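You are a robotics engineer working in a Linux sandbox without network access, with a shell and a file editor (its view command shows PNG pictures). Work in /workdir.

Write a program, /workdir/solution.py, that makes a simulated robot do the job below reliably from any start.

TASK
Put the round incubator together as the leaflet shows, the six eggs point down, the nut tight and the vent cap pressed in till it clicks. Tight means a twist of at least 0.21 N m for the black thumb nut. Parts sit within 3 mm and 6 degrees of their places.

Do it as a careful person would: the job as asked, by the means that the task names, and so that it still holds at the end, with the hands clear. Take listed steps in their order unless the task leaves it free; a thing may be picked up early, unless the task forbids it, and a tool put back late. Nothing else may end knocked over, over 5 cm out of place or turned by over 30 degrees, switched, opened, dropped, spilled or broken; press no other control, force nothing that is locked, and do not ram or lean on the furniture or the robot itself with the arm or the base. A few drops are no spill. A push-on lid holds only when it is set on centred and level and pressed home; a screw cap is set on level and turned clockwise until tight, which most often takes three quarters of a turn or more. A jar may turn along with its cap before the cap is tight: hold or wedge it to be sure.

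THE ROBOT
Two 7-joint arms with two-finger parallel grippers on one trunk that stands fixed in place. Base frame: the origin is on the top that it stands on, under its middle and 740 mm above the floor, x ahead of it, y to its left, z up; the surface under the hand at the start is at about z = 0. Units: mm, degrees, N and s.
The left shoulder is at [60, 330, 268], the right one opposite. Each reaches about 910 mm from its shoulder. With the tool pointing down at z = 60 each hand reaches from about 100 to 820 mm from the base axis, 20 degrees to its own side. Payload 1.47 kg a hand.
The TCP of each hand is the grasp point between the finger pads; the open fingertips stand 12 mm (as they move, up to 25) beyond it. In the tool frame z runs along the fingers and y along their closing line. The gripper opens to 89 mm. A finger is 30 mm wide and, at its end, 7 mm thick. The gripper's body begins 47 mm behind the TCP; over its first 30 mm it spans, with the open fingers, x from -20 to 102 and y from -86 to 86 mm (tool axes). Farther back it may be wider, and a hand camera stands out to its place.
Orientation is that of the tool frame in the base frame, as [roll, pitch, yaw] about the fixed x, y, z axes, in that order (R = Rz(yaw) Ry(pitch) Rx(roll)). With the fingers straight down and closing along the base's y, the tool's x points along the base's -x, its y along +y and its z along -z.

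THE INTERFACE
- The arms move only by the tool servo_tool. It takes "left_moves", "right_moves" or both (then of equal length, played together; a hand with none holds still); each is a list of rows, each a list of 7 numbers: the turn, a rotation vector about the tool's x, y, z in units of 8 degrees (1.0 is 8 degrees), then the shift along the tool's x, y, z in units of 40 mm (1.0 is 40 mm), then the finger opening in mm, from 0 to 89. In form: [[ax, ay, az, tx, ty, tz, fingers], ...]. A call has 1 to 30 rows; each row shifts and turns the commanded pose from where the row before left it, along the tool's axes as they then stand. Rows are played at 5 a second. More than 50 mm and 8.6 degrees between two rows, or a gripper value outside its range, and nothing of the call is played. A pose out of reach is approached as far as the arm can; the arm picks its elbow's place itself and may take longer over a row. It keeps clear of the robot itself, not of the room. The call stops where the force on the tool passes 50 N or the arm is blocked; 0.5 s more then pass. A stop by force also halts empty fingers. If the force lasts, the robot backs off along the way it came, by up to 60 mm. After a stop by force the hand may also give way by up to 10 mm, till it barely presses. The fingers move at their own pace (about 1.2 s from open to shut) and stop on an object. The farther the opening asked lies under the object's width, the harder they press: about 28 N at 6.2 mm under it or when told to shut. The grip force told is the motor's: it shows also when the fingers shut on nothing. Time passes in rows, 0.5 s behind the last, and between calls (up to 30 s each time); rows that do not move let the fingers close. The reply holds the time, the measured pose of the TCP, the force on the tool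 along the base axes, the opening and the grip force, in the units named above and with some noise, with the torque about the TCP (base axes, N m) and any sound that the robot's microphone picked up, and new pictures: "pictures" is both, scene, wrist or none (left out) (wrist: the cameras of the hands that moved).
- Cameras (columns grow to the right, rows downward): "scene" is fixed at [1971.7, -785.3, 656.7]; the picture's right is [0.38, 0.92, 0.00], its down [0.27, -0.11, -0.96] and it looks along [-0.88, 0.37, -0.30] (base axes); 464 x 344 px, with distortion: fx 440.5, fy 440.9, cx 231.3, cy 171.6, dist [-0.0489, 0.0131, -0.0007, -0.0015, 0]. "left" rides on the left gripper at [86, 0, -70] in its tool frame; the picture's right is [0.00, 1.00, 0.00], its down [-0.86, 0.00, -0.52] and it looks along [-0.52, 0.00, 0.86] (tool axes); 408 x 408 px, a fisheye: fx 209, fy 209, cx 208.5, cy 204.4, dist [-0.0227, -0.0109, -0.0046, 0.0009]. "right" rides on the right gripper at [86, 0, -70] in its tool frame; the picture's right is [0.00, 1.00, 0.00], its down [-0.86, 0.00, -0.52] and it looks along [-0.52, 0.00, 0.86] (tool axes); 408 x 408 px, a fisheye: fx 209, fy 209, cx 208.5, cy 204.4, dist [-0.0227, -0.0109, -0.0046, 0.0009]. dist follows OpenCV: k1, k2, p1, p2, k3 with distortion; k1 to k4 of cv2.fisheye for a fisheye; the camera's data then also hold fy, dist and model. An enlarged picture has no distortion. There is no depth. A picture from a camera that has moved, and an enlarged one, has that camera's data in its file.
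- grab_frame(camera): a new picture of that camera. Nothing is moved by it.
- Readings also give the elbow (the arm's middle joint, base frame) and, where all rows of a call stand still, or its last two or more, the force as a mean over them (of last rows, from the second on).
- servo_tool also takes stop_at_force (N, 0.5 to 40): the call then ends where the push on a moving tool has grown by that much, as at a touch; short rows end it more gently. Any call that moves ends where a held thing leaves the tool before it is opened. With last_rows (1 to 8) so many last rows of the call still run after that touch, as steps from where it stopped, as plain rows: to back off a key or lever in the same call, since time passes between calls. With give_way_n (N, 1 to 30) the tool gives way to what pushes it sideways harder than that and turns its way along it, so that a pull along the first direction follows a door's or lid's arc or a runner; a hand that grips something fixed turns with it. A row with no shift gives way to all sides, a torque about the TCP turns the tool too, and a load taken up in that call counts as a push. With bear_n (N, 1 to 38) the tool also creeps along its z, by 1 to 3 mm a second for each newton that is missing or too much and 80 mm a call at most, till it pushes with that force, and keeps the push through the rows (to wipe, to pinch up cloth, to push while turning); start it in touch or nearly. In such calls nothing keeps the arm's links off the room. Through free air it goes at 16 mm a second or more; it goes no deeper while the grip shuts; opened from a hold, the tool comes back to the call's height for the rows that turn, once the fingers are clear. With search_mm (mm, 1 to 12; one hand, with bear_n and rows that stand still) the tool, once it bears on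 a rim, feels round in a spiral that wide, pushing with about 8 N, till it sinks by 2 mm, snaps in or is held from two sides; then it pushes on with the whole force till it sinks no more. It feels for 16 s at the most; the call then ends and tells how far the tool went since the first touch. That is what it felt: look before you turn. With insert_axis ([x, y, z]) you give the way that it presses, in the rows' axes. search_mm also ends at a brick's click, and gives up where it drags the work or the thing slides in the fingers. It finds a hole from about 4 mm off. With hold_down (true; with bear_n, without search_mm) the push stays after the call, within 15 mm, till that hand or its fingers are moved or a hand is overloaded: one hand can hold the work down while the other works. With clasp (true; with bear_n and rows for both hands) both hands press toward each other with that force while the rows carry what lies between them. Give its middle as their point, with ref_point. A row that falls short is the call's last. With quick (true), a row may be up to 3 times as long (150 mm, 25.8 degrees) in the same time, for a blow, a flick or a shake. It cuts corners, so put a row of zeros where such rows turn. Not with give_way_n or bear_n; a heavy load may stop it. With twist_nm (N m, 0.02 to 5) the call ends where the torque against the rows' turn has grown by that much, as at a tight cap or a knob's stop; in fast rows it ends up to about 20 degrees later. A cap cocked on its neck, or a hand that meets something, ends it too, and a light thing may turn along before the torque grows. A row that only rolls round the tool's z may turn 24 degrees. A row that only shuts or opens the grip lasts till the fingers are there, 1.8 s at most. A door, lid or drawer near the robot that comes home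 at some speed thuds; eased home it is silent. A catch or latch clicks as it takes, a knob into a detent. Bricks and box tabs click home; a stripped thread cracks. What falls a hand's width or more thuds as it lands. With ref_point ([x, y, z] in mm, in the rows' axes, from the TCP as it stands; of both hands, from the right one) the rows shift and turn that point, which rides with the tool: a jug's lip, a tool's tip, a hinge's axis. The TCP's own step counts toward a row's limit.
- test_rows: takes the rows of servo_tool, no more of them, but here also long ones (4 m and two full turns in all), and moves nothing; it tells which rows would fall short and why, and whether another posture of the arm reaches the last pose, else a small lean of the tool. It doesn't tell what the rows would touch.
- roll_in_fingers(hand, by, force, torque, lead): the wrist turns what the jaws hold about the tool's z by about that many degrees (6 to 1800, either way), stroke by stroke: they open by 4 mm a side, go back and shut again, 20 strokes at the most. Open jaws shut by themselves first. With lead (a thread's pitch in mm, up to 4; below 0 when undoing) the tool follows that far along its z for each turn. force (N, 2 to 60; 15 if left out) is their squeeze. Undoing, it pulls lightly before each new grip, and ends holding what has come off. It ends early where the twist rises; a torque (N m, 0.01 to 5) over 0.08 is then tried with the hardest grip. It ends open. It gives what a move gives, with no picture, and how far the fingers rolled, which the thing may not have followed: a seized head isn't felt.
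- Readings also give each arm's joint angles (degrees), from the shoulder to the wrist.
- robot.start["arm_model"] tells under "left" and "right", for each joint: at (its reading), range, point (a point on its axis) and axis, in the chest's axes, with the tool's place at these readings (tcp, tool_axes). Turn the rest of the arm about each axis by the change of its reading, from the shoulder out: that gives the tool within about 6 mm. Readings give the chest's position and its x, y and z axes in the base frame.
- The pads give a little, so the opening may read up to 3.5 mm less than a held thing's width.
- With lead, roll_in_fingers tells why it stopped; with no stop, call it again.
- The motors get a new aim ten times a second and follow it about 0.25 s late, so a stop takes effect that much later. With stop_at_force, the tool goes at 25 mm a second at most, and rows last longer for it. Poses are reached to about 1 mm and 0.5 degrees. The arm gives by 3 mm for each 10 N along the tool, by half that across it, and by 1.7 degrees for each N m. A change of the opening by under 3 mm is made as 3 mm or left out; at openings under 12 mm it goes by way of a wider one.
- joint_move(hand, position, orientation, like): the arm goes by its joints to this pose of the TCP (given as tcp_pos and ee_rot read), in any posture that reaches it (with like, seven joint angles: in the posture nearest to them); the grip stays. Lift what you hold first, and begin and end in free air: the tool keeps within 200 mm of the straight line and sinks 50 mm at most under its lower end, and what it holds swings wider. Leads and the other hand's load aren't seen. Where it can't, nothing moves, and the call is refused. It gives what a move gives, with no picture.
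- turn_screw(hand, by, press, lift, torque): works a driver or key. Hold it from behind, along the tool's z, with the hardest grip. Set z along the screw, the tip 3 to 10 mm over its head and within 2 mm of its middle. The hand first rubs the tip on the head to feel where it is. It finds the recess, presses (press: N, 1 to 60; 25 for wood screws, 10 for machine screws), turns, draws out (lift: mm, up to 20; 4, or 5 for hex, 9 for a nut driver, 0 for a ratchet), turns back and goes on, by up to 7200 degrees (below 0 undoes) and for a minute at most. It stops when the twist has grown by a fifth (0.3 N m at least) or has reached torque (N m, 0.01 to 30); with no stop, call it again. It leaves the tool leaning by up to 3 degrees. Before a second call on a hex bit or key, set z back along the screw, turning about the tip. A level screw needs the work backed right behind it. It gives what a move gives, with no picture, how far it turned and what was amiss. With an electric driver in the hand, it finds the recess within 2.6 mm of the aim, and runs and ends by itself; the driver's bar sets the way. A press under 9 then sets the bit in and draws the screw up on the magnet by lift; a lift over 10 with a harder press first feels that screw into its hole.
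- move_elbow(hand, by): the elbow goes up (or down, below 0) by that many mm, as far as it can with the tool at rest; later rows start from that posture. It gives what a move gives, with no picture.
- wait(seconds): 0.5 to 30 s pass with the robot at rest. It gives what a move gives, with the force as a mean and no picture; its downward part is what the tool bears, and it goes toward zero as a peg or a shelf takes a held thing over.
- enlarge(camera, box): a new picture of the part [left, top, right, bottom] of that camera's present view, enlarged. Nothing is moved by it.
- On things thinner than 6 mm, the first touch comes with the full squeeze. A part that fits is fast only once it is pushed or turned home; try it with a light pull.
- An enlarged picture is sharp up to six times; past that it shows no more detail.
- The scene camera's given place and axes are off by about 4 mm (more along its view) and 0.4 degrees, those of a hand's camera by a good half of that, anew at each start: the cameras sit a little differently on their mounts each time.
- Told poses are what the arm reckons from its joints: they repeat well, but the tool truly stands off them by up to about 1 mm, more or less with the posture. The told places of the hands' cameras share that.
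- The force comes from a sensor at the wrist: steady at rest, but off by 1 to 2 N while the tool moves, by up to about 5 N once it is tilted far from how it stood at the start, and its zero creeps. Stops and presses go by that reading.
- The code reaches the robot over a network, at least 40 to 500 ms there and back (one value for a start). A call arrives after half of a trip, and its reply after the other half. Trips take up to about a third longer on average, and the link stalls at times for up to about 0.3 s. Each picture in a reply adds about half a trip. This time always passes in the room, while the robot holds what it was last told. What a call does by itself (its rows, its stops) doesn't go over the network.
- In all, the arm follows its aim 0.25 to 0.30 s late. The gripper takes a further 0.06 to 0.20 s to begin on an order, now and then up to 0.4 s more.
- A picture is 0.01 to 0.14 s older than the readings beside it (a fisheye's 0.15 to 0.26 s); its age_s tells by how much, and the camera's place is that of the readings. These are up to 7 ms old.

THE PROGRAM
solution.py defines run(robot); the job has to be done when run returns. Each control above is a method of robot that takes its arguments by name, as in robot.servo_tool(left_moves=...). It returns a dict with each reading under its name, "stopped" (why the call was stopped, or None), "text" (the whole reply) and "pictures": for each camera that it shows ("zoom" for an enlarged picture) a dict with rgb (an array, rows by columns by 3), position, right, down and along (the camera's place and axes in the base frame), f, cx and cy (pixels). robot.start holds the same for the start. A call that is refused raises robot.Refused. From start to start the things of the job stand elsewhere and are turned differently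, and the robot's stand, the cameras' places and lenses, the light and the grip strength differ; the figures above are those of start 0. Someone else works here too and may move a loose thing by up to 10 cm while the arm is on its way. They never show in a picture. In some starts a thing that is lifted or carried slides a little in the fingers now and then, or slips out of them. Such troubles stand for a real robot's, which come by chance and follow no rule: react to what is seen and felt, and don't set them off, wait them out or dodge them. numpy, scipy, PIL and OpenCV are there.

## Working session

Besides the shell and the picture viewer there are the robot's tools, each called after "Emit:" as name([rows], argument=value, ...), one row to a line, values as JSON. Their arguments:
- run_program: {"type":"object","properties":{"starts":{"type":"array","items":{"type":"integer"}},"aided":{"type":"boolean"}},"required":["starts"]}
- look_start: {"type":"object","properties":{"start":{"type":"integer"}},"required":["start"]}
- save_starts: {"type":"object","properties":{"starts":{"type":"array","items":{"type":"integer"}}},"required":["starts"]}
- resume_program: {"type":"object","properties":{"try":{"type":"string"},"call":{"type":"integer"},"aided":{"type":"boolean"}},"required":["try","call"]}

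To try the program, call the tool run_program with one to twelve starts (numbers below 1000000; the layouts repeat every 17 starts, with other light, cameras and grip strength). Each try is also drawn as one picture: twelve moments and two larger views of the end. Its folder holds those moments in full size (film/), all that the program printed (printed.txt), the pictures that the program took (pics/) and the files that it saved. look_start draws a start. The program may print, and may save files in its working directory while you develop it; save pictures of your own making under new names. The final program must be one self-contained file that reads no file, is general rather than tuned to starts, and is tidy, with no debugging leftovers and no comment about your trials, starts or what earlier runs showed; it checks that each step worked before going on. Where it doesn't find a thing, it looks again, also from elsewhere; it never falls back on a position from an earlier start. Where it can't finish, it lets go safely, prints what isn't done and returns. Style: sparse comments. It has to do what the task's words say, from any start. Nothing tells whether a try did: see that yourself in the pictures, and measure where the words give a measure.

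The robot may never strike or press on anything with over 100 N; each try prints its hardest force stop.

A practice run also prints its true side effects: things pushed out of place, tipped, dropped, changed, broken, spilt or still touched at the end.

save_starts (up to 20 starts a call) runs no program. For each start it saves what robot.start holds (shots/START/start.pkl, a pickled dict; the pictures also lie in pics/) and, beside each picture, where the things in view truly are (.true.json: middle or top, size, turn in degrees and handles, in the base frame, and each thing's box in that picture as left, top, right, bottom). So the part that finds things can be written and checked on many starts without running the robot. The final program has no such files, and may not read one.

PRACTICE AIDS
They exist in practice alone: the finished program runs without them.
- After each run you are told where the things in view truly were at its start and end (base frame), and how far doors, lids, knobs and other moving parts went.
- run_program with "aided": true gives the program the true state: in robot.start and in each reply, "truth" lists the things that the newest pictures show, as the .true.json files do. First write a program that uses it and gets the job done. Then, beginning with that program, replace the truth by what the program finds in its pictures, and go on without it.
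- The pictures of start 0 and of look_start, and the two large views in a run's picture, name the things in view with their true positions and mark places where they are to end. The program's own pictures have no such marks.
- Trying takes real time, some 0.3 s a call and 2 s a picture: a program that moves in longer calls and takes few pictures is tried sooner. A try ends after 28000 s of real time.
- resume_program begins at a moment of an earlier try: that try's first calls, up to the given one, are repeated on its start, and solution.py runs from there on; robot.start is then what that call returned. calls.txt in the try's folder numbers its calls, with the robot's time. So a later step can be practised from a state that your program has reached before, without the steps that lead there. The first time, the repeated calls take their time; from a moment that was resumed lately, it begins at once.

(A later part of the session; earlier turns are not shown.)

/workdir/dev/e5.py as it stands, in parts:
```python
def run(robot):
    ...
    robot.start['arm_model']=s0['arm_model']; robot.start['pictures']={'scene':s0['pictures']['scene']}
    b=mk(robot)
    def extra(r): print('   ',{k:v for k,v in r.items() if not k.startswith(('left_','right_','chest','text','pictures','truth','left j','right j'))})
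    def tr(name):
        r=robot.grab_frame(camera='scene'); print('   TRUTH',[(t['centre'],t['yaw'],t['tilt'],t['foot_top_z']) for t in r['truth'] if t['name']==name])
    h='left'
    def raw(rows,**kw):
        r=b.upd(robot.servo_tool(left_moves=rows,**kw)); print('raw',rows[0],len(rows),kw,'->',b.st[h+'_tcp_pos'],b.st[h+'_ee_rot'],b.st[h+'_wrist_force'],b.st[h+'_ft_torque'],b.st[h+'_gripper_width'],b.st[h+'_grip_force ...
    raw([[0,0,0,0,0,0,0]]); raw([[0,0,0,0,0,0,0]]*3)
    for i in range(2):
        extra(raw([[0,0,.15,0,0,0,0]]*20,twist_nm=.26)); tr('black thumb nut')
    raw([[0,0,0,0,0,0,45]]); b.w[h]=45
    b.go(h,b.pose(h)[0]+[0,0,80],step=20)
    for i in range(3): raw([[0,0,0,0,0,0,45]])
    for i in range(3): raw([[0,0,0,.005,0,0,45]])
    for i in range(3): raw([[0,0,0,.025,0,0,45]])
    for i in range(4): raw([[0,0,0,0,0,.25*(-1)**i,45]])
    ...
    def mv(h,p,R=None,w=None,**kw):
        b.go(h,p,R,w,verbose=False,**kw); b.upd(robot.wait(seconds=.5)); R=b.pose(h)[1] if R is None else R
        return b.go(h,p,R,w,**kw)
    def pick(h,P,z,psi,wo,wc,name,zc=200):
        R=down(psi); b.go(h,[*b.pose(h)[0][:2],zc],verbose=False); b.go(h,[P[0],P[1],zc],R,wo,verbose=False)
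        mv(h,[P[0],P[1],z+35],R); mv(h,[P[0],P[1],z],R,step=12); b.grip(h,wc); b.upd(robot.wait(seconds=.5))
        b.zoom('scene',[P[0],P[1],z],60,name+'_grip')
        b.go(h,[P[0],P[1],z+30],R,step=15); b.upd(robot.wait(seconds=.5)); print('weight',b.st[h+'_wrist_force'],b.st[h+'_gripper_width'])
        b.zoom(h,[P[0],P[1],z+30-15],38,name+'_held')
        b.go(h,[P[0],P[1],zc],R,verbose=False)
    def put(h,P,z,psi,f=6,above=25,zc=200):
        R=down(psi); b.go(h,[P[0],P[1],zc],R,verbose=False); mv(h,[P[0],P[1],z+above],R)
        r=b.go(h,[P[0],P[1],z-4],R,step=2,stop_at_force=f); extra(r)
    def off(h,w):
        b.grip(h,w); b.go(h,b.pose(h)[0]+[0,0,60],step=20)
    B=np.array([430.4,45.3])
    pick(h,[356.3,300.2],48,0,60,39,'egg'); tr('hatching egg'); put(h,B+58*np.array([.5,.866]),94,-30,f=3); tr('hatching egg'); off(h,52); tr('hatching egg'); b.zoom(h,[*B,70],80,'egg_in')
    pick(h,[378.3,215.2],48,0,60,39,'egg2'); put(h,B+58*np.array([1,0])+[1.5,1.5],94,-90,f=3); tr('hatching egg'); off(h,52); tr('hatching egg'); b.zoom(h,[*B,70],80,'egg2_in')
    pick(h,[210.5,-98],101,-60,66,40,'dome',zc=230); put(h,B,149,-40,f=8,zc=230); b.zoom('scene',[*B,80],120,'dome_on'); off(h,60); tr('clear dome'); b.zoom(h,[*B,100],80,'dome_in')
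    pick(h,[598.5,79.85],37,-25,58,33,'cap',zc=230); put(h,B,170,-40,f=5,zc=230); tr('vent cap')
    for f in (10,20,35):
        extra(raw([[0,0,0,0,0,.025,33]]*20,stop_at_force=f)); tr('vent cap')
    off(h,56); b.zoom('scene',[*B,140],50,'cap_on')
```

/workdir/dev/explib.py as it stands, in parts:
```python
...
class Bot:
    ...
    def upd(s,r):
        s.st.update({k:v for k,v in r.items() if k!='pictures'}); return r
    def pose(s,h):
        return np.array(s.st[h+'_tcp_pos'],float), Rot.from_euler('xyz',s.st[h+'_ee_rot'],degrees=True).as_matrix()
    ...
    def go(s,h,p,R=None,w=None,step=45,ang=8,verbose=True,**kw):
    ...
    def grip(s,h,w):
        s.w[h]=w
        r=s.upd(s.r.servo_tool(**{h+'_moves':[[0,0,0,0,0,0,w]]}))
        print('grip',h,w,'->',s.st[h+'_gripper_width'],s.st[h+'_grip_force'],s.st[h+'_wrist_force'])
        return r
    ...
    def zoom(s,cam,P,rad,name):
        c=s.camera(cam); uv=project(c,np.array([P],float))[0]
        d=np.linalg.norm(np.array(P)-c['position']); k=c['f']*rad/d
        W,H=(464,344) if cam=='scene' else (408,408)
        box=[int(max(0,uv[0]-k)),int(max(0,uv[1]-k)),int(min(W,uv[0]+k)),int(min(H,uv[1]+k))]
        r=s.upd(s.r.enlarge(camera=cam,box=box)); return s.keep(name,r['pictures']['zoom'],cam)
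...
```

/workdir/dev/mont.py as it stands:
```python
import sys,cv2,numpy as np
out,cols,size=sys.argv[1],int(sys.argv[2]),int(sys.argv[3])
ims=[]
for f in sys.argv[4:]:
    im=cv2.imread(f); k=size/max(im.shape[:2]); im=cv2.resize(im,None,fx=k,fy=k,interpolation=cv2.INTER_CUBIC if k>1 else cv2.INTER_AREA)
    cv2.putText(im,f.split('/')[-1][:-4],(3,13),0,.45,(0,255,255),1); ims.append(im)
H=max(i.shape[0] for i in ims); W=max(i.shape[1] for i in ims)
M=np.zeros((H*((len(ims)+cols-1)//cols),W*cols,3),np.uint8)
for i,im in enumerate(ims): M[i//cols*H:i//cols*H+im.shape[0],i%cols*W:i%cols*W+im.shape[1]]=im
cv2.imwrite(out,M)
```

```bash
cd /workdir/runs/008_start4; sed -E 's/ q \[[^]]*\] elb \[[^]]*\]//; s/the force on the tool changed.*//' printed.txt | cut -c1-330; python3 /workdir/dev/mont.py /tmp/m.png 4 420 egg_grip.png egg_held.png egg_in.png egg2_in.png dome_grip.png dome_held.png dome_on.png dome_in.png cap_grip.png cap_held.png cap_on.png
```

```text
dict_keys(['stopped', 'text', 't', 'left_tcp_pos', 'left_ee_rot', 'left_wrist_force', 'left_mean force', 'left_ft_torque', 'left_gripper_width', 'left_grip_force', 'left_joint angles', 'left_elbow', 'right_tcp_pos', 'right_ee_rot', 'right_wrist_force', 'right_mean force', 'right_ft_torque', 'right_gripper_width', 'right_grip_for
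raw [0, 0, 0, 0, 0, 0, 0] 1 {} -> [430.4, 45.0, 105.9] [179.6, 0.0, -43.8] [0.0, 0.6, 0.6] [0.02, -0.08, 0.13] 29.9 28.0 279.8 None
raw [0, 0, 0, 0, 0, 0, 0] 3 {} -> [430.4, 44.9, 105.8] [179.6, 0.0, -43.9] [0.0, 0.3, 0.8] [-0.24, 0.18, -0.16] 29.9 27.8 281.0 None
raw [0, 0, 0.15, 0, 0, 0, 0] 20 {'twist_nm': 0.26} -> [430.4, 44.9, 105.8] [179.7, 0.0, -44.5] [0.4, 0.2, 0.3] [0.01, -0.04, -0.35] 29.9 27.8 282.0 stopped in row 3 (left hand): the torque grew by the amount asked; the commanded pose is now the measured one
    {'stopped': 'stopped in row 3 (left hand): the torque grew by the amount asked; the commanded pose is now the measured one', 't': 282.0, 'stopped in row 3 (left hand)': 'the torque grew by the amount asked; the commanded pose is now the measured one'}
   TRUTH [([430.0, 45.0, 85.0], -29.0, 0, [76.0, 94.0])]
raw [0, 0, 0.15, 0, 0, 0, 0] 20 {'twist_nm': 0.26} -> [430.4, 44.9, 105.8] [179.7, 0.0, -45.0] [-0.1, 1.0, 0.9] [-0.07, 0.01, -0.33] 29.9 28.0 283.2 stopped in row 3 (left hand): the torque grew by the amount asked; the commanded pose is now the measured one
    {'stopped': 'stopped in row 3 (left hand): the torque grew by the amount asked; the commanded pose is now the measured one', 't': 283.2, 'stopped in row 3 (left hand)': 'the torque grew by the amount asked; the commanded pose is now the measured one'}
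   TRUTH [([430.0, 45.0, 85.0], -30.0, 0, [76.0, 94.0])]
raw [0, 0, 0, 0, 0, 0, 45] 1 {} -> [430.4, 44.9, 105.8] [179.7, 0.0, -44.4] [-0.1, 0.4, 0.3] [-0.07, -0.02, -0.01] 45.2 0.0 284.5 None
go left [430.4  44.9 185.8] err [-0.5 -0.1  0. ] [ 0.  -0.   0.1] F [0.3, 0.2, 0.6] w 45.2 0.1 t 286.2 None
raw [0, 0, 0, 0, 0, 0, 45] 1 {} -> [430.2, 44.9, 185.6] [179.7, 0.0, -44.5] [0.1, 0.3, 0.7] [-0.06, 0.02, -0.01] 45.2 0.1 287.0 None
raw [0, 0, 0, 0, 0, 0, 45] 1 {} -> [430.1, 44.9, 185.6] [179.7, 0.0, -44.5] [0.0, 0.3, 0.8] [-0.05, 0.0, -0.01] 45.2 0.0 287.8 None
raw [0, 0, 0, 0, 0, 0, 45] 1 {} -> [430.1, 44.9, 185.6] [179.7, 0.0, -44.5] [0.0, 0.3, 0.8] [-0.04, 0.01, -0.01] 45.2 0.0 288.7 None
raw [0, 0, 0, 0.005, 0, 0, 45] 1 {} -> [430.1, 44.9, 185.6] [179.7, 0.0, -44.5] [0.1, 0.3, 0.9] [-0.05, 0.01, 0.0] 45.2 0.0 289.5 None
raw [0, 0, 0, 0.005, 0, 0, 45] 1 {} -> [430.1, 44.9, 185.6] [179.7, 0.0, -44.5] [0.0, 0.4, 0.7] [-0.06, 0.0, 0.0] 45.2 0.1 290.3 None
raw [0, 0, 0, 0.005, 0, 0, 45] 1 {} -> [430.1, 43.8, 185.7] [179.7, 0.0, -44.5] [0.0, 0.2, 0.8] [-0.04, 0.0, -0.01] 45.2 0.1 291.2 None
raw [0, 0, 0, 0.025, 0, 0, 45] 1 {} -> [431.7, 43.5, 185.6] [179.7, 0.0, -44.4] [-0.2, 0.0, 0.9] [0.0, -0.03, 0.0] 45.2 0.0 292.1 None
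raw [0, 0, 0, 0.025, 0, 0, 45] 1 {} -> [432.6, 43.0, 185.6] [179.7, 0.0, -44.5] [0.1, 0.0, 0.7] [-0.01, 0.01, -0.01] 45.2 0.0 293.0 None
raw [0, 0, 0, 0.025, 0, 0, 45] 1 {} -> [432.4, 42.0, 185.5] [179.7, 0.0, -44.5] [0.0, -0.2, 0.4] [0.02, 0.0, 0.0] 45.2 0.1 293.8 None
raw [0, 0, 0, 0, 0, 0.25, 45] 1 {} -> [433.1, 41.7, 175.9] [179.7, 0.1, -44.5] [0.1, 0.3, 0.2] [-0.06, 0.01, 0.0] 45.2 0.1 294.6 None
raw [0, 0, 0, 0, 0, -0.25, 45] 1 {} -> [432.2, 42.6, 186.3] [179.7, 0.0, -44.4] [0.3, 0.4, 0.6] [-0.06, 0.04, -0.01] 45.2 0.0 295.5 None
raw [0, 0, 0, 0, 0, 0.25, 45] 1 {} -> [432.7, 42.0, 176.0] [179.7, 0.1, -44.5] [-0.1, 0.4, 0.6] [-0.07, -0.01, 0.0] 45.2 0.1 296.3 None
raw [0, 0, 0, 0, 0, -0.25, 45] 1 {} -> [433.1, 42.7, 185.9] [179.7, 0.0, -44.4] [0.0, 0.3, 0.3] [-0.06, 0.0, 0.0] 45.2 0.1 297.1 None
[432.9, 42.4, 186.0] [179.7, 0.0, -44.5]
[432.9, 42.4, 186.0] [179.7, 0.0, -44.5]
raw [0, 0, 0, 0, 0, 1, 45] 4 {} -> [432.3, 42.2, 145.5] [179.7, 0.0, -44.5] [0.1, 0.3, 0.6] [-0.05, 0.02, 0.0] 45.2 0.1 300.7 None
raw [0, 0, 0, 0, 0, -1, 45] 4 {} -> [432.5, 41.9, 185.7] [179.7, 0.0, -44.5] [0.3, 0.4, 0.4] [-0.07, 0.04, 0.0] 45.2 0.1 302.1 None
raw [0, 0, 0, 0, 0, 1, 45] 4 {} -> [432.5, 42.2, 145.8] [179.7, 0.0, -44.4] [0.4, 0.2, 0.5] [-0.04, 0.05, 0.0] 45.2 0.1 303.5 None
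raw [0, 0, 0, 0, 0, -1, 45] 4 {} -> [433.0, 42.1, 186.2] [179.7, 0.0, -44.5] [0.0, 0.3, 0.4] [-0.05, 0.0, 0.0] 45.2 0.1 305.0 None
go left [356.3 300.2  83. ] err [0.2 0.1 0.6] [ 0.2 -0.2  0. ] F [0.0, 0.2, 0.4] w 60.0 0.0 t 311.0 None
go left [356.3 300.2  48. ] err [-0.1  0.3 -0.4] [ 0.2 -0.3  0. ] F [0.4, 0.3, 0.7] w 60.0 0.1 t 314.2 None
grip left 39 -> 41.5 17.8 [0.3, 0.2, 0.9]
go left [356.3 300.2  78. ] err [ 0.3 -0.6  0.1] [-0.3 -0.1  0.1] F [0.3, 0.4, -0.2] w 41.5 18.2 t 318.6 None
weight [0.3, 0.3, -0.2] 41.5
   TRUTH [([429.0, -134.0, 27.0], 58.0, 0, [0.0, 55.0]), ([215.0, 322.0, 27.0], 36.0, 0, [0.0, 55.0]), ([129.0, 67.0, 31.0], 180.0, 0, [4.0, 59.0]), ([378.0, 215.0, 27.0], -148.0, 0, [0.0, 55.0]), ([356.0, 300.0, 180.0], 61.0, 1, [152.0, 208.0]), ([55.0, 91.0, 27.0], -169.0, 0, [0.0, 55.0])]
go left [459.4   95.53 119.  ] err [0.2  0.47 0.  ] [ 0.1  0.1 -0.1] F [-0.3, 0.2, -0.1] w 41.5 17.8 t 327.5 None
go left [459.4   95.53  90.  ] err [ 0.6  -0.53  3.6 ] [-0.2 -0.3  0.4] F [-0.1, 0.3, 0.6] w 41.5 17.6 t 331.3 stopped in row 15 (left hand): 
    {'stopped': "stopped in row 15 (left hand): 
   TRUTH [([429.0, -134.0, 27.0], 58.0, 0, [0.0, 55.0]), ([215.0, 322.0, 27.0], 36.0, 0, [0.0, 55.0]), ([129.0, 67.0, 31.0], 180.0, 0, [4.0, 59.0]), ([378.0, 215.0, 27.0], -148.0, 0, [0.0, 55.0]), ([459.0, 95.0, 74.0], 31.0, 2, [45.0, 102.0]), ([55.0, 91.0, 27.0], -169.0, 0, [0.0, 55.0])]
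grip left 52 -> 51.6 0.0 [-0.4, 0.4, 0.3]
go left [460.   95.  153.5] err [-0.8  0.6  0. ] [-0.   0.1  0. ] F [-0.1, 0.2, 0.1] w 51.6 0.0 t 333.9 None
   TRUTH [([429.0, -134.0, 27.0], 58.0, 0, [0.0, 55.0]), ([215.0, 322.0, 27.0], 36.0, 0, [0.0, 55.0]), ([129.0, 67.0, 31.0], 180.0, 0, [4.0, 59.0]), ([378.0, 215.0, 27.0], -148.0, 0, [0.0, 55.0]), ([459.0, 95.0, 73.0], 31.0, 0, [46.0, 101.0]), ([55.0, 91.0, 27.0], -169.0, 0, [0.0, 55.0])]
go left [378.3 215.2  83. ] err [0.8 0.2 0.4] [ 0.2 -0.1  0.1] F [0.1, 0.5, 0.5] w 59.7 0.1 t 340.8 None
go left [378.3 215.2  48. ] err [ 0.4  0.  -0.3] [0.2 0.  0. ] F [0.5, 0.4, 0.6] w 59.7 0.1 t 343.9 None
grip left 39 -> 41.5 17.2 [0.3, 0.4, 0.9]
go left [378.3 215.2  78. ] err [-0.1  0.   0.8] [0.1 0.  0. ] F [0.0, 0.5, 0.2] w 41.5 17.5 t 347.9 None
weight [0.0, 0.4, 0.1] 41.5
go left [489.9  46.8 119. ] err [ 0.5 -0.5  0.4] [ 0.3 -0.2 -0.2] F [0.1, 0.3, 0.1] w 41.5 17.8 t 356.6 None
go left [489.9  46.8  90. ] err [-0.7 -1.3  5.2] [ 0.2  0.3 -0.1] F [-0.6, -1.7, 0.4] w 41.5 18.3 t 360.1 stopped in row 14 (left hand): 
    {'stopped': "stopped in row 14 (left hand): 
   TRUTH [([429.0, -134.0, 27.0], 58.0, 0, [0.0, 55.0]), ([215.0, 322.0, 27.0], 36.0, 0, [0.0, 55.0]), ([129.0, 67.0, 31.0], 180.0, 0, [4.0, 59.0]), ([489.0, 46.0, 75.0], 122.0, 1, [47.0, 103.0]), ([459.0, 95.0, 73.0], 31.0, 0, [46.0, 101.0]), ([55.0, 91.0, 27.0], -169.0, 0, [0.0, 55.0])]
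grip left 52 -> 51.6 0.1 [0.1, 0.3, 0.5]
go left [490.1  46.7 155.1] err [-0.3 -0.5  0.9] [-0.1 -0.2  0. ] F [0.3, 0.2, 0.9] w 51.6 0.1 t 362.7 None
   TRUTH [([429.0, -134.0, 27.0], 58.0, 0, [0.0, 55.0]), ([215.0, 322.0, 27.0], 36.0, 0, [0.0, 55.0]), ([129.0, 67.0, 31.0], 180.0, 0, [4.0, 59.0]), ([488.0, 45.0, 73.0], 119.0, 0, [46.0, 101.0]), ([459.0, 95.0, 73.0], 31.0, 0, [46.0, 101.0]), ([55.0, 91.0, 27.0], -169.0, 0, [0.0, 55.0])]
go left [210.5 -98.  136. ] err [-0.8 -0.4 -0.6] [ 0.   0.1 -0.3] F [0.0, 0.4, 0.5] w 65.5 0.0 t 370.9 None
go left [210.5 -98.  101. ] err [ 0.1  0.5 -0.5] [ 0.  -0.1  0.1] F [0.2, 0.2, 0.7] w 65.5 0.1 t 374.1 None
grip left 40 -> 47.6 21.5 [-0.6, 1.0, 1.0]
go left [210.5 -98.  131. ] err [-0.2 -0.5  0.2] [ 0.  -0.1  0.1] F [-0.1, 0.0, -2.0] w 47.6 21.8 t 377.9 None
weight [0.0, 0.0, -2.1] 47.6
go left [430.4  45.3 174. ] err [0.1 0.8 0.1] [ 0.1  0.1 -0. ] F [0.0, 0.1, -1.8] w 47.6 21.2 t 385.1 None
go left [430.4  45.3 145. ] err [0.3 0.1 3.5] [-0.1 -0.2 -0. ] F [0.0, 0.6, 3.4] w 47.6 21.9 t 388.7 None
    {'stopped': None, 't': 388.7}
grip left 60 -> 60.3 0.0 [-0.1, 0.2, 0.5]
go left [430.6  45.5 208.6] err [-0.7  0.6 -3.6] [-0.   0.1 -0.1] F [-0.3, 0.0, 0.2] w 60.3 0.1 t 391.7 None
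   TRUTH [([431.0, 45.0, 96.0], -154.0, 0, [48.0, 143.0])]
go left [598.5   79.85  72.  ] err [ 0.1  -0.25 -0.3 ] [-0.1  0.1 -0.1] F [-0.2, 0.2, 0.5] w 57.1 0.2 t 399.1 None
go left [598.5   79.85  37.  ] err [-0.3  -0.45 -0.7 ] [ 0.4 -0.2 -0.1] F [0.2, 0.2, 0.4] w 57.1 0.0 t 403.1 None
grip left 33 -> 40.0 17.0 [-0.1, 0.2, 2.8]
go left [598.5   79.85  67.  ] err [-0.1  -0.35 -0.1 ] [-0.1  0.  -0.1] F [0.1, 0.2, 0.6] w 40.0 16.3 t 407.3 None
weight [0.0, 0.2, 0.5] 40.0
go left [430.4  45.3 195. ] err [ 0.5 -0.8  0.1] [-0.  -0.3 -0.3] F [0.3, 0.2, 0.9] w 40.0 16.5 t 414.5 None
go left [430.4  45.3 166. ] err [0. 0. 6.] [-0.2  0.1  0.2] F [0.4, 0.2, 1.3] w 40.0 16.8 t 418.2 stopped in row 15 (left hand): 
    {'stopped': "stopped in row 15 (left hand): 
   TRUTH [([430.0, 45.0, 147.0], -88.0, 1, [134.0, 161.0])]
raw [0, 0, 0, 0, 0, 0.025, 33] 20 {'stop_at_force': 10} -> [430.1, 45.3, 171.9] [-180.0, -0.3, -40.2] [0.4, 0.3, 1.3] [-0.04, 0.02, 0.01] 40.0 16.3 420.4 stopped in row 8 (left hand): 
    {'stopped': "stopped in row 8 (left hand): 
   TRUTH [([430.0, 45.0, 147.0], -88.0, 0, [134.0, 161.0])]
raw [0, 0, 0, 0, 0, 0.025, 33] 20 {'stop_at_force': 20} -> [431.0, 44.9, 167.8] [180.0, -0.5, -40.1] [0.6, -0.8, 1.2] [0.0, -0.02, 0.0] 40.0 16.4 424.6 stopped in row 17 (left hand): 
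    {'stopped': "stopped in row 17 (left hand): 
   TRUTH [([430.0, 46.0, 147.0], -89.0, 0, [134.0, 160.0])]
raw [0, 0, 0, 0, 0, 0.025, 33] 20 {'stop_at_force': 35} -> [431.2, 44.6, 167.7] [180.0, -0.5, -40.1] [0.1, -0.3, 2.3] [-0.03, -0.02, 0.01] 40.0 17.1 429.4 stopped in row 20 (left hand): 
    {'stopped': "stopped in row 20 (left hand): 
   TRUTH [([430.0, 45.0, 147.0], -89.0, 0, [134.0, 160.0])]
grip left 56 -> 55.7 0.0 [-0.3, 0.5, 0.5]
go left [429.4  45.6 227. ] err [-0.1 -0.4  1.2] [-0.   0.1  0. ] F [0.2, 0.4, 1.1] w 55.7 0.0 t 431.9 None
```

View /tmp/m.png

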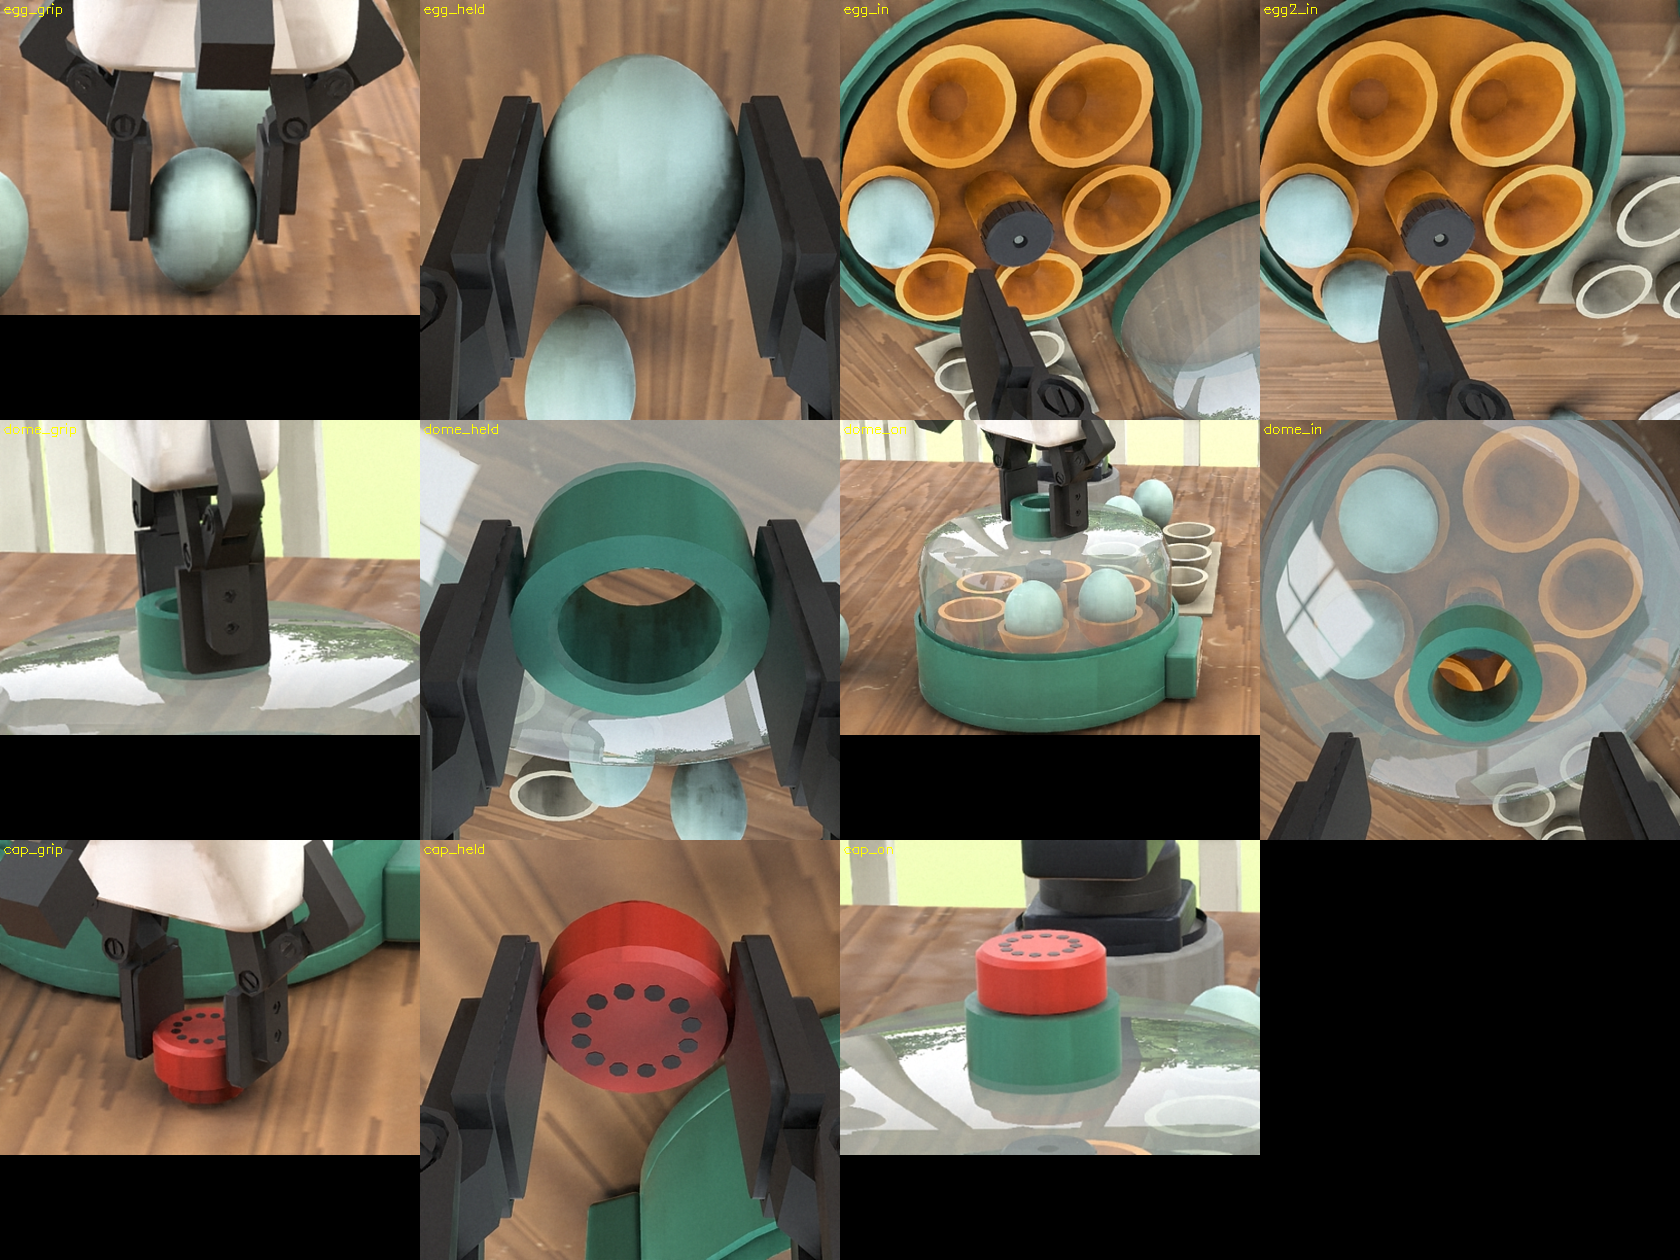

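```bash
cd /workdir/dev; python3 - <<'E'
s=open('e5.py').read()
a=s.index("    raw([[0,0,0,0,0,0,0]]); raw"); b=s.index("    def mv(")
s=s[:a]+'''    T=[time.time(),b.st['t']]
    def lap(n):
        print('LAP',n,'real',round(time.time()-T[0],1),'sim',round(b.st['t']-T[1],1)); T[:]=[time.time(),b.st['t']]
    raw([[0,0,0,0,0,0,0]]); lap('grip')
    for i in range(3): raw([[0,0,0,0,0,0,0]])
    for tw in (.3,.2,.2,.3):
        r=raw([[0,0,.1,0,0,0,0]]*20,twist_nm=tw); print(r['text'].split('chest axes')[1]); raw([[0,0,0,0,0,0,0]]*3)
    lap('twist'); tr('black thumb nut'); tr('round incubator base'); lap('2 pics')
    raw([[0,0,0,0,0,0,45]]); b.w[h]=45
    b.go(h,b.pose(h)[0]+[0,0,80],step=20); lap('up')
    b.upd(robot.wait(seconds=5)); lap('wait')
'''+s[b:]
a=s.index("    pick(h,[356.3"); b=s.index("    pick(h,[210.5")
s=s[:a]+s[b:s.index("    for f in (10,20,35)")]+'''    lap('dome+cap')
    b.grip(h,56); b.go(h,[*B,192],step=20); b.grip(h,16)
    r=b.go(h,[*B,180],step=2,stop_at_force=4)
    for i in range(14):
        r=raw([[0,0,0,0,0,.025,16]]); print(r['text'].split('chest axes')[1][60:]); print([k for k in r if not k.startswith(('left','right','chest'))])
        if r['stopped'] or abs(r['left_wrist_force'][2])>42: break
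    tr('vent cap'); lap('press')
    b.go(h,[*B,230],step=20); b.zoom('scene',[*B,140],50,'cap_on'); b.zoom(h,[*B,150],40,'cap_on2')
'''
open('e6.py','w').write(s)
E
cat explib.py e6.py > ../solution.py
```

```text
(no output)
```

Emit:
resume_program(try="runs/007_start4", call=87, aided=true)

```text
start 4: the program ran to its end; ended at 378 s after 85 calls; force stops 0; side effects: none; picture: runs/009_start4/film.png
truly, at the start (base frame, mm): round incubator base middle [430.0, 53.0, 46.0], turned -180.0 degrees; water pot middle [456.0, 252.0, 13.0], turned 32.0 degrees; water pot middle [797.0, 97.0, 13.0], turned -179.0 degrees; water pot middle [871.0, 164.0, 13.0], turned -24.0 degrees; egg carousel middle [657.0, -79.0, 17.0], turned 175.0 degrees; hatching egg middle [429.0, -134.0, 27.0], turned 58.0 degrees; hatching egg middle [215.0, 322.0, 27.0], turned 36.0 degrees; hatching egg middle [129.0, 67.0, 31.0], turned 180.0 degrees; hatching egg middle [378.0, 215.0, 27.0], turned -148.0 degrees; hatching egg middle [356.0, 300.0, 27.0], turned 61.0 degrees; hatching egg middle [55.0, 91.0, 27.0], turned -169.0 degrees; clear dome middle [210.0, -98.0, 48.0], turned -174.0 degrees; black thumb nut middle [659.0, 75.0, 9.0], turned -3.0 degrees; vent cap middle [598.0, 79.0, 13.0], turned -73.0 degrees; leaflet middle [430.0, -319.0, 133.0], turned -180.0 degrees; hatching egg holder middle [195.0, 100.0, 13.0], turned 180.0 degrees
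truly, at the end (base frame, mm): round incubator base middle [430.0, 53.0, 46.0], turned 180.0 degrees; water pot middle [797.0, 97.0, 13.0], turned -179.0 degrees; water pot middle [871.0, 164.0, 13.0], turned -24.0 degrees; egg carousel middle [430.0, 45.0, 59.0], turned 180.0 degrees; hatching egg middle [429.0, -134.0, 27.0], turned 58.0 degrees; hatching egg middle [215.0, 322.0, 27.0], turned 36.0 degrees; hatching egg middle [129.0, 67.0, 31.0], turned 180.0 degrees; hatching egg middle [378.0, 215.0, 27.0], turned -148.0 degrees; hatching egg middle [356.0, 300.0, 27.0], turned 61.0 degrees; hatching egg middle [55.0, 91.0, 27.0], turned -169.0 degrees; clear dome middle [430.0, 45.0, 96.0], turned -153.0 degrees; black thumb nut middle [430.0, 45.0, 85.0], turned -38.0 degrees; vent cap middle [430.0, 45.0, 147.0], turned -85.0 degrees; hatching egg holder middle [195.0, 100.0, 13.0], turned 180.0 degrees; leaflet middle [430.0, -319.0, 133.0], turned -180.0 degrees
es']
raw [0, 0, 0, 0, 0, 0.025, 16] 1 {} -> [430.8, 44.7, 185.8] [-179.8, 0.0, -40.2] [-1.0, -0.3, 6.3] [-0.05, 0.11, 0.0] 15.7 0.1 367.1 None

['stopped', 'text', 't', 'truth', 'pictures']
raw [0, 0, 0, 0, 0, 0.025, 16] 1 {} -> [430.8, 44.7, 185.8] [-179.8, 0.0, -40.2] [-1.8, 0.1, 8.1] [-0.03, 0.14, 0.0] 15.7 0.0 368.0 None

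['stopped', 'text', 't', 'truth', 'pictures']
raw [0, 0, 0, 0, 0, 0.025, 16] 1 {} -> [430.8, 44.6, 185.8] [-179.8, 0.0, -40.2] [-2.7, 0.6, 10.1] [0.01, 0.15, 0.0] 15.7 0.0 368.8 None

['stopped', 'text', 't', 'truth', 'pictures']
raw [0, 0, 0, 0, 0, 0.025, 16] 1 {} -> [430.9, 44.5, 185.7] [-179.8, 0.0, -40.2] [-3.3, 1.2, 11.7] [0.02, 0.19, 0.01] 15.7 0.0 369.6 None

['stopped', 'text', 't', 'truth', 'pictures']
raw [0, 0, 0, 0, 0, 0.025, 16] 1 {} -> [430.8, 44.4, 185.7] [-179.7, -0.1, -40.1] [-2.5, 1.4, 13.1] [0.06, 0.17, 0.0] 15.7 0.0 370.5 None

['stopped', 'text', 't', 'truth', 'pictures']
raw [0, 0, 0, 0, 0, 0.025, 16] 1 {} -> [431.2, 44.0, 185.7] [-179.7, -0.1, -40.1] [-3.9, 2.0, 15.0] [0.08, 0.19, 0.01] 15.7 0.0 371.3 None

['stopped', 'text', 't', 'truth', 'pictures']
raw [0, 0, 0, 0, 0, 0.025, 16] 1 {} -> [431.1, 43.9, 185.7] [-179.7, -0.1, -40.1] [-4.2, 2.7, 16.7] [0.08, 0.21, 0.01] 15.7 0.0 372.1 None

['stopped', 'text', 't', 'truth', 'pictures']
raw [0, 0, 0, 0, 0, 0.025, 16] 1 {} -> [431.2, 43.7, 185.6] [-179.7, -0.1, -40.1] [-4.5, 3.1, 18.3] [0.08, 0.23, 0.01] 15.9 0.0 372.9 None

['stopped', 'text', 't', 'truth', 'pictures']
raw [0, 0, 0, 0, 0, 0.025, 16] 1 {} -> [431.3, 43.8, 185.6] [-179.7, -0.2, -40.2] [-5.1, 2.5, 19.9] [0.06, 0.27, 0.0] 15.9 0.2 373.8 None

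['stopped', 'text', 't', 'truth', 'pictures']
raw [0, 0, 0, 0, 0, 0.025, 16] 1 {} -> [431.5, 43.4, 185.7] [-179.7, -0.2, -40.1] [-5.7, 3.8, 21.7] [0.11, 0.28, 0.01] 15.9 0.5 374.6 None

['stopped', 'text', 't', 'truth', 'pictures']
raw [0, 0, 0, 0, 0, 0.025, 16] 1 {} -> [431.6, 43.4, 185.6] [-179.7, -0.2, -40.2] [-6.5, 3.7, 23.3] [0.08, 0.29, 0.0] 15.9 1.0 375.4 None

['stopped', 'text', 't', 'truth', 'pictures']
raw [0, 0, 0, 0, 0, 0.025, 16] 1 {} -> [431.6, 43.4, 185.6] [-179.7, -0.2, -40.2] [-6.4, 3.7, 23.3] [0.09, 0.29, 0.0] 15.9 1.2 376.3 None

['stopped', 'text', 't', 'truth', 'pictures']
   TRUTH [([431.0, 44.0, 147.0], -83.0, 0, [134.0, 160.0])]
LAP press real 33.8 sim 17.1
go left [430.4  45.3 230. ] err [ -1.2   2.1 -13.9] [ 0.  -0.2 -0.1] q [17.2, -0.1, 20.3, 119.1, -0.3, 61.0, -2.4] elb [101.0, 297.8, 560.8] F [0.2, -0.3, 0.4] w 15.7 0.1 t 377.6 None
```

```bash
cd /workdir/runs/009_start4; sed -E 's/ q \[[^]]*\] elb \[[^]]*\]//; s/the force on the tool changed.*//; s/the commanded pose.*//' printed.txt | grep -v "^\['stopped', 'text', 't', 'truth', 'pictures'\]" | cut -c1-250 | grep -v '^$'
```

```text
dict_keys(['stopped', 'text', 't', 'left_tcp_pos', 'left_ee_rot', 'left_wrist_force', 'left_mean force', 'left_ft_torque', 'left_gripper_width', 'left_grip_force', 'left_joint angles', 'left_elbow', 'right_tcp_pos', 'right_ee_rot', 'right_wrist_force
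raw [0, 0, 0, 0, 0, 0, 0] 1 {} -> [430.4, 45.0, 105.9] [179.6, 0.0, -43.8] [0.0, 0.6, 0.6] [0.02, -0.08, 0.13] 29.9 28.0 279.8 None
LAP grip real 2.9 sim 1.5
raw [0, 0, 0, 0, 0, 0, 0] 1 {} -> [430.4, 45.0, 105.8] [179.6, 0.0, -43.9] [-0.6, -0.1, 1.0] [0.01, -0.02, -0.11] 29.9 27.8 280.6 None
raw [0, 0, 0, 0, 0, 0, 0] 1 {} -> [430.4, 44.9, 105.8] [179.6, 0.0, -43.9] [0.0, 0.2, 0.5] [0.06, -0.06, -0.03] 29.9 27.8 281.4 None
raw [0, 0, 0, 0, 0, 0, 0] 1 {} -> [430.4, 44.9, 105.8] [179.6, 0.0, -43.9] [-0.5, 0.0, 1.0] [0.14, -0.08, -0.07] 29.9 27.9 282.2 None
raw [0, 0, 0.1, 0, 0, 0, 0] 20 {'twist_nm': 0.3} -> [430.2, 45.1, 105.8] [179.8, -0.1, -55.7] [0.0, 0.2, 0.7] [-0.07, -0.02, -0.17] 30.4 28.2 289.1 stopped in row 18 (left hand): the torque grew by the amount asked; 
: [[1.0, 0.0, 0.0], [0.0, 1.0, 0.0], [0.0, 0.0, 1.0]]
stopped in row 18 (left hand): the torque grew by the amount asked; 
raw [0, 0, 0, 0, 0, 0, 0] 3 {} -> [430.2, 45.1, 105.8] [179.8, -0.1, -55.5] [-0.7, 0.5, 1.4] [-0.06, 0.0, -0.14] 30.4 28.4 290.3 None
raw [0, 0, 0.1, 0, 0, 0, 0] 20 {'twist_nm': 0.2} -> [430.2, 45.1, 105.8] [179.8, -0.1, -55.8] [0.0, 0.0, 0.8] [0.0, -0.12, 0.05] 30.4 28.1 291.4 stopped in row 3 (left hand): the torque grew by the amount asked; 
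: [[1.0, 0.0, 0.0], [0.0, 1.0, 0.0], [0.0, 0.0, 1.0]]
stopped in row 3 (left hand): the torque grew by the amount asked; 
raw [0, 0, 0, 0, 0, 0, 0] 3 {} -> [430.2, 45.1, 105.8] [179.8, -0.1, -55.6] [-0.3, 0.1, 0.7] [-0.06, -0.07, -0.11] 30.4 27.6 292.7 None
raw [0, 0, 0.1, 0, 0, 0, 0] 20 {'twist_nm': 0.2} -> [430.2, 45.1, 105.8] [179.7, -0.1, -56.0] [0.0, 0.0, 0.7] [0.09, -0.25, -0.05] 30.4 27.8 293.8 stopped in row 3 (left hand): the torque grew by the amount asked; 
: [[1.0, 0.0, 0.0], [0.0, 1.0, 0.0], [0.0, 0.0, 1.0]]
stopped in row 3 (left hand): the torque grew by the amount asked; 
raw [0, 0, 0, 0, 0, 0, 0] 3 {} -> [430.2, 45.1, 105.8] [179.8, -0.1, -55.8] [-0.7, 0.3, 1.0] [0.01, -0.12, -0.05] 30.4 28.2 295.0 None
raw [0, 0, 0.1, 0, 0, 0, 0] 20 {'twist_nm': 0.3} -> [430.2, 45.2, 105.8] [179.8, -0.1, -56.1] [0.6, 0.2, 0.7] [0.05, -0.11, 0.03] 30.4 28.1 296.1 stopped in row 3 (left hand): the torque grew by the amount asked; 
: [[1.0, 0.0, 0.0], [0.0, 1.0, 0.0], [0.0, 0.0, 1.0]]
stopped in row 3 (left hand): the torque grew by the amount asked; 
raw [0, 0, 0, 0, 0, 0, 0] 3 {} -> [430.2, 45.2, 105.7] [179.8, -0.1, -55.8] [0.4, -0.4, 0.8] [0.09, -0.24, 0.09] 30.4 27.8 297.4 None
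LAP twist real 48.9 sim 17.6
   TRUTH [([430.0, 45.0, 85.0], -38.0, 0, [76.0, 94.0])]
   TRUTH [([430.0, 53.0, 46.0], 180.0, 0, [0.0, 92.0])]
LAP 2 pics real 1.3 sim 0.0
raw [0, 0, 0, 0, 0, 0, 45] 1 {} -> [430.2, 45.2, 105.7] [179.8, -0.1, -55.8] [-0.1, 0.3, 0.7] [-0.04, -0.02, -0.01] 45.2 0.1 298.8 None
go left [430.2  45.2 185.7] err [-1.   0.3  0.1] [0. 0. 0.] F [0.2, 0.5, 0.6] w 45.2 0.1 t 300.3 None
LAP up real 3.1 sim 2.9
LAP wait real 3.9 sim 5.6
go left [210.5 -98.  136. ] err [-0.8  0.   0.4] [-0.  -0.1 -0.1] F [0.2, 0.4, 0.3] w 66.4 0.2 t 313.3 None
go left [210.5 -98.  101. ] err [-0.2 -0.2  0.3] [-0.  -0.1 -0.1] F [0.0, 0.1, 0.1] w 66.4 0.0 t 316.5 None
grip left 40 -> 47.6 22.2 [-0.6, 1.2, 1.1]
go left [210.5 -98.  131. ] err [ 0.   0.2 -0.2] [-0.  -0.1 -0.1] F [0.3, 0.2, -2.3] w 47.6 22.5 t 321.1 None
weight [0.2, 0.1, -2.3] 47.6
go left [430.4  45.3 174. ] err [0.2 0.4 0.1] [-0.1 -0.1 -0.3] F [0.0, 0.2, -1.9] w 47.6 21.9 t 329.9 None
go left [430.4  45.3 145. ] err [-0.3 -0.3 10.8] [0.2 0.2 0.2] F [-1.3, -0.5, -1.2] w 47.6 22.2 t 333.2 stopped in row 14 (left hand): 
    {'stopped': "stopped in row 14 (left hand): 
grip left 60 -> 60.3 0.0 [0.0, -0.1, 0.7]
go left [431.6  46.1 215.7] err [ 0.1  0.3 -0.7] [ 0.  -0.  -0.1] F [0.1, 0.2, 0.1] w 60.3 0.0 t 335.8 None
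   TRUTH [([429.0, 45.0, 96.0], -153.0, 0, [48.0, 143.0])]
go left [598.5   79.85  72.  ] err [ 0.    0.25 -0.1 ] [ 0.1  0.1 -0.1] F [0.0, -0.1, 0.7] w 57.1 0.1 t 341.7 None
go left [598.5   79.85  37.  ] err [-0.1   0.65 -0.1 ] [ 0.2 -0.  -0.1] F [0.0, 0.1, 0.4] w 57.1 0.0 t 344.9 None
grip left 33 -> 40.0 16.7 [0.1, 0.4, 0.4]
go left [598.5   79.85  67.  ] err [-0.4   0.55  0.  ] [-0.1 -0.3 -0.1] F [0.1, 0.1, 0.5] w 40.0 17.0 t 349.4 None
weight [0.1, 0.3, 0.4] 40.0
go left [430.4  45.3 195. ] err [-0.2  0.9 -0.8] [-0.4 -0.1  0.1] F [0.1, -0.1, 0.6] w 40.0 16.8 t 356.4 None
go left [430.4  45.3 166. ] err [ 0.9 -0.2 11.6] [ 0.3 -0.1  0.1] F [-0.4, 0.4, 0.9] w 40.0 16.3 t 359.2 stopped in row 11 (left hand): 
    {'stopped': "stopped in row 11 (left hand): 
   TRUTH [([431.0, 45.0, 154.0], -88.0, 0, [141.0, 167.0])]
LAP dome+cap real 60.2 sim 53.3
grip left 56 -> 55.7 0.0 [0.0, 0.3, 0.8]
go left [430.4  45.3 192. ] err [0.3 0.1 0.5] [0. 0. 0.] F [0.0, 0.1, 0.4] w 55.7 0.2 t 361.4 None
grip left 16 -> 15.7 0.1 [-0.2, 0.1, 0.4]
go left [430.4  45.3 180. ] err [ 0.  -0.4  6. ] [0. 0. 0.] F [0.3, -0.3, 1.0] w 15.7 0.0 t 364.6 stopped in row 6 (left hand): 
raw [0, 0, 0, 0, 0, 0.025, 16] 1 {} -> [430.6, 44.9, 185.9] [-179.7, 0.0, -40.1] [0.2, -0.1, 2.7] [-0.03, 0.06, 0.0] 15.7 0.1 365.5 None
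raw [0, 0, 0, 0, 0, 0.025, 16] 1 {} -> [430.7, 44.7, 185.9] [-179.7, 0.0, -40.1] [-0.4, 0.4, 4.7] [-0.02, 0.09, 0.0] 15.7 0.0 366.3 None
raw [0, 0, 0, 0, 0, 0.025, 16] 1 {} -> [430.8, 44.7, 185.8] [-179.8, 0.0, -40.2] [-1.0, -0.3, 6.3] [-0.05, 0.11, 0.0] 15.7 0.1 367.1 None
raw [0, 0, 0, 0, 0, 0.025, 16] 1 {} -> [430.8, 44.7, 185.8] [-179.8, 0.0, -40.2] [-1.8, 0.1, 8.1] [-0.03, 0.14, 0.0] 15.7 0.0 368.0 None
raw [0, 0, 0, 0, 0, 0.025, 16] 1 {} -> [430.8, 44.6, 185.8] [-179.8, 0.0, -40.2] [-2.7, 0.6, 10.1] [0.01, 0.15, 0.0] 15.7 0.0 368.8 None
raw [0, 0, 0, 0, 0, 0.025, 16] 1 {} -> [430.9, 44.5, 185.7] [-179.8, 0.0, -40.2] [-3.3, 1.2, 11.7] [0.02, 0.19, 0.01] 15.7 0.0 369.6 None
raw [0, 0, 0, 0, 0, 0.025, 16] 1 {} -> [430.8, 44.4, 185.7] [-179.7, -0.1, -40.1] [-2.5, 1.4, 13.1] [0.06, 0.17, 0.0] 15.7 0.0 370.5 None
raw [0, 0, 0, 0, 0, 0.025, 16] 1 {} -> [431.2, 44.0, 185.7] [-179.7, -0.1, -40.1] [-3.9, 2.0, 15.0] [0.08, 0.19, 0.01] 15.7 0.0 371.3 None
raw [0, 0, 0, 0, 0, 0.025, 16] 1 {} -> [431.1, 43.9, 185.7] [-179.7, -0.1, -40.1] [-4.2, 2.7, 16.7] [0.08, 0.21, 0.01] 15.7 0.0 372.1 None
raw [0, 0, 0, 0, 0, 0.025, 16] 1 {} -> [431.2, 43.7, 185.6] [-179.7, -0.1, -40.1] [-4.5, 3.1, 18.3] [0.08, 0.23, 0.01] 15.9 0.0 372.9 None
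raw [0, 0, 0, 0, 0, 0.025, 16] 1 {} -> [431.3, 43.8, 185.6] [-179.7, -0.2, -40.2] [-5.1, 2.5, 19.9] [0.06, 0.27, 0.0] 15.9 0.2 373.8 None
raw [0, 0, 0, 0, 0, 0.025, 16] 1 {} -> [431.5, 43.4, 185.7] [-179.7, -0.2, -40.1] [-5.7, 3.8, 21.7] [0.11, 0.28, 0.01] 15.9 0.5 374.6 None
raw [0, 0, 0, 0, 0, 0.025, 16] 1 {} -> [431.6, 43.4, 185.6] [-179.7, -0.2, -40.2] [-6.5, 3.7, 23.3] [0.08, 0.29, 0.0] 15.9 1.0 375.4 None
raw [0, 0, 0, 0, 0, 0.025, 16] 1 {} -> [431.6, 43.4, 185.6] [-179.7, -0.2, -40.2] [-6.4, 3.7, 23.3] [0.09, 0.29, 0.0] 15.9 1.2 376.3 None
   TRUTH [([431.0, 44.0, 147.0], -83.0, 0, [134.0, 160.0])]
LAP press real 33.8 sim 17.1
go left [430.4  45.3 230. ] err [ -1.2   2.1 -13.9] [ 0.  -0.2 -0.1] F [0.2, -0.3, 0.4] w 15.7 0.1 t 377.6 None
```

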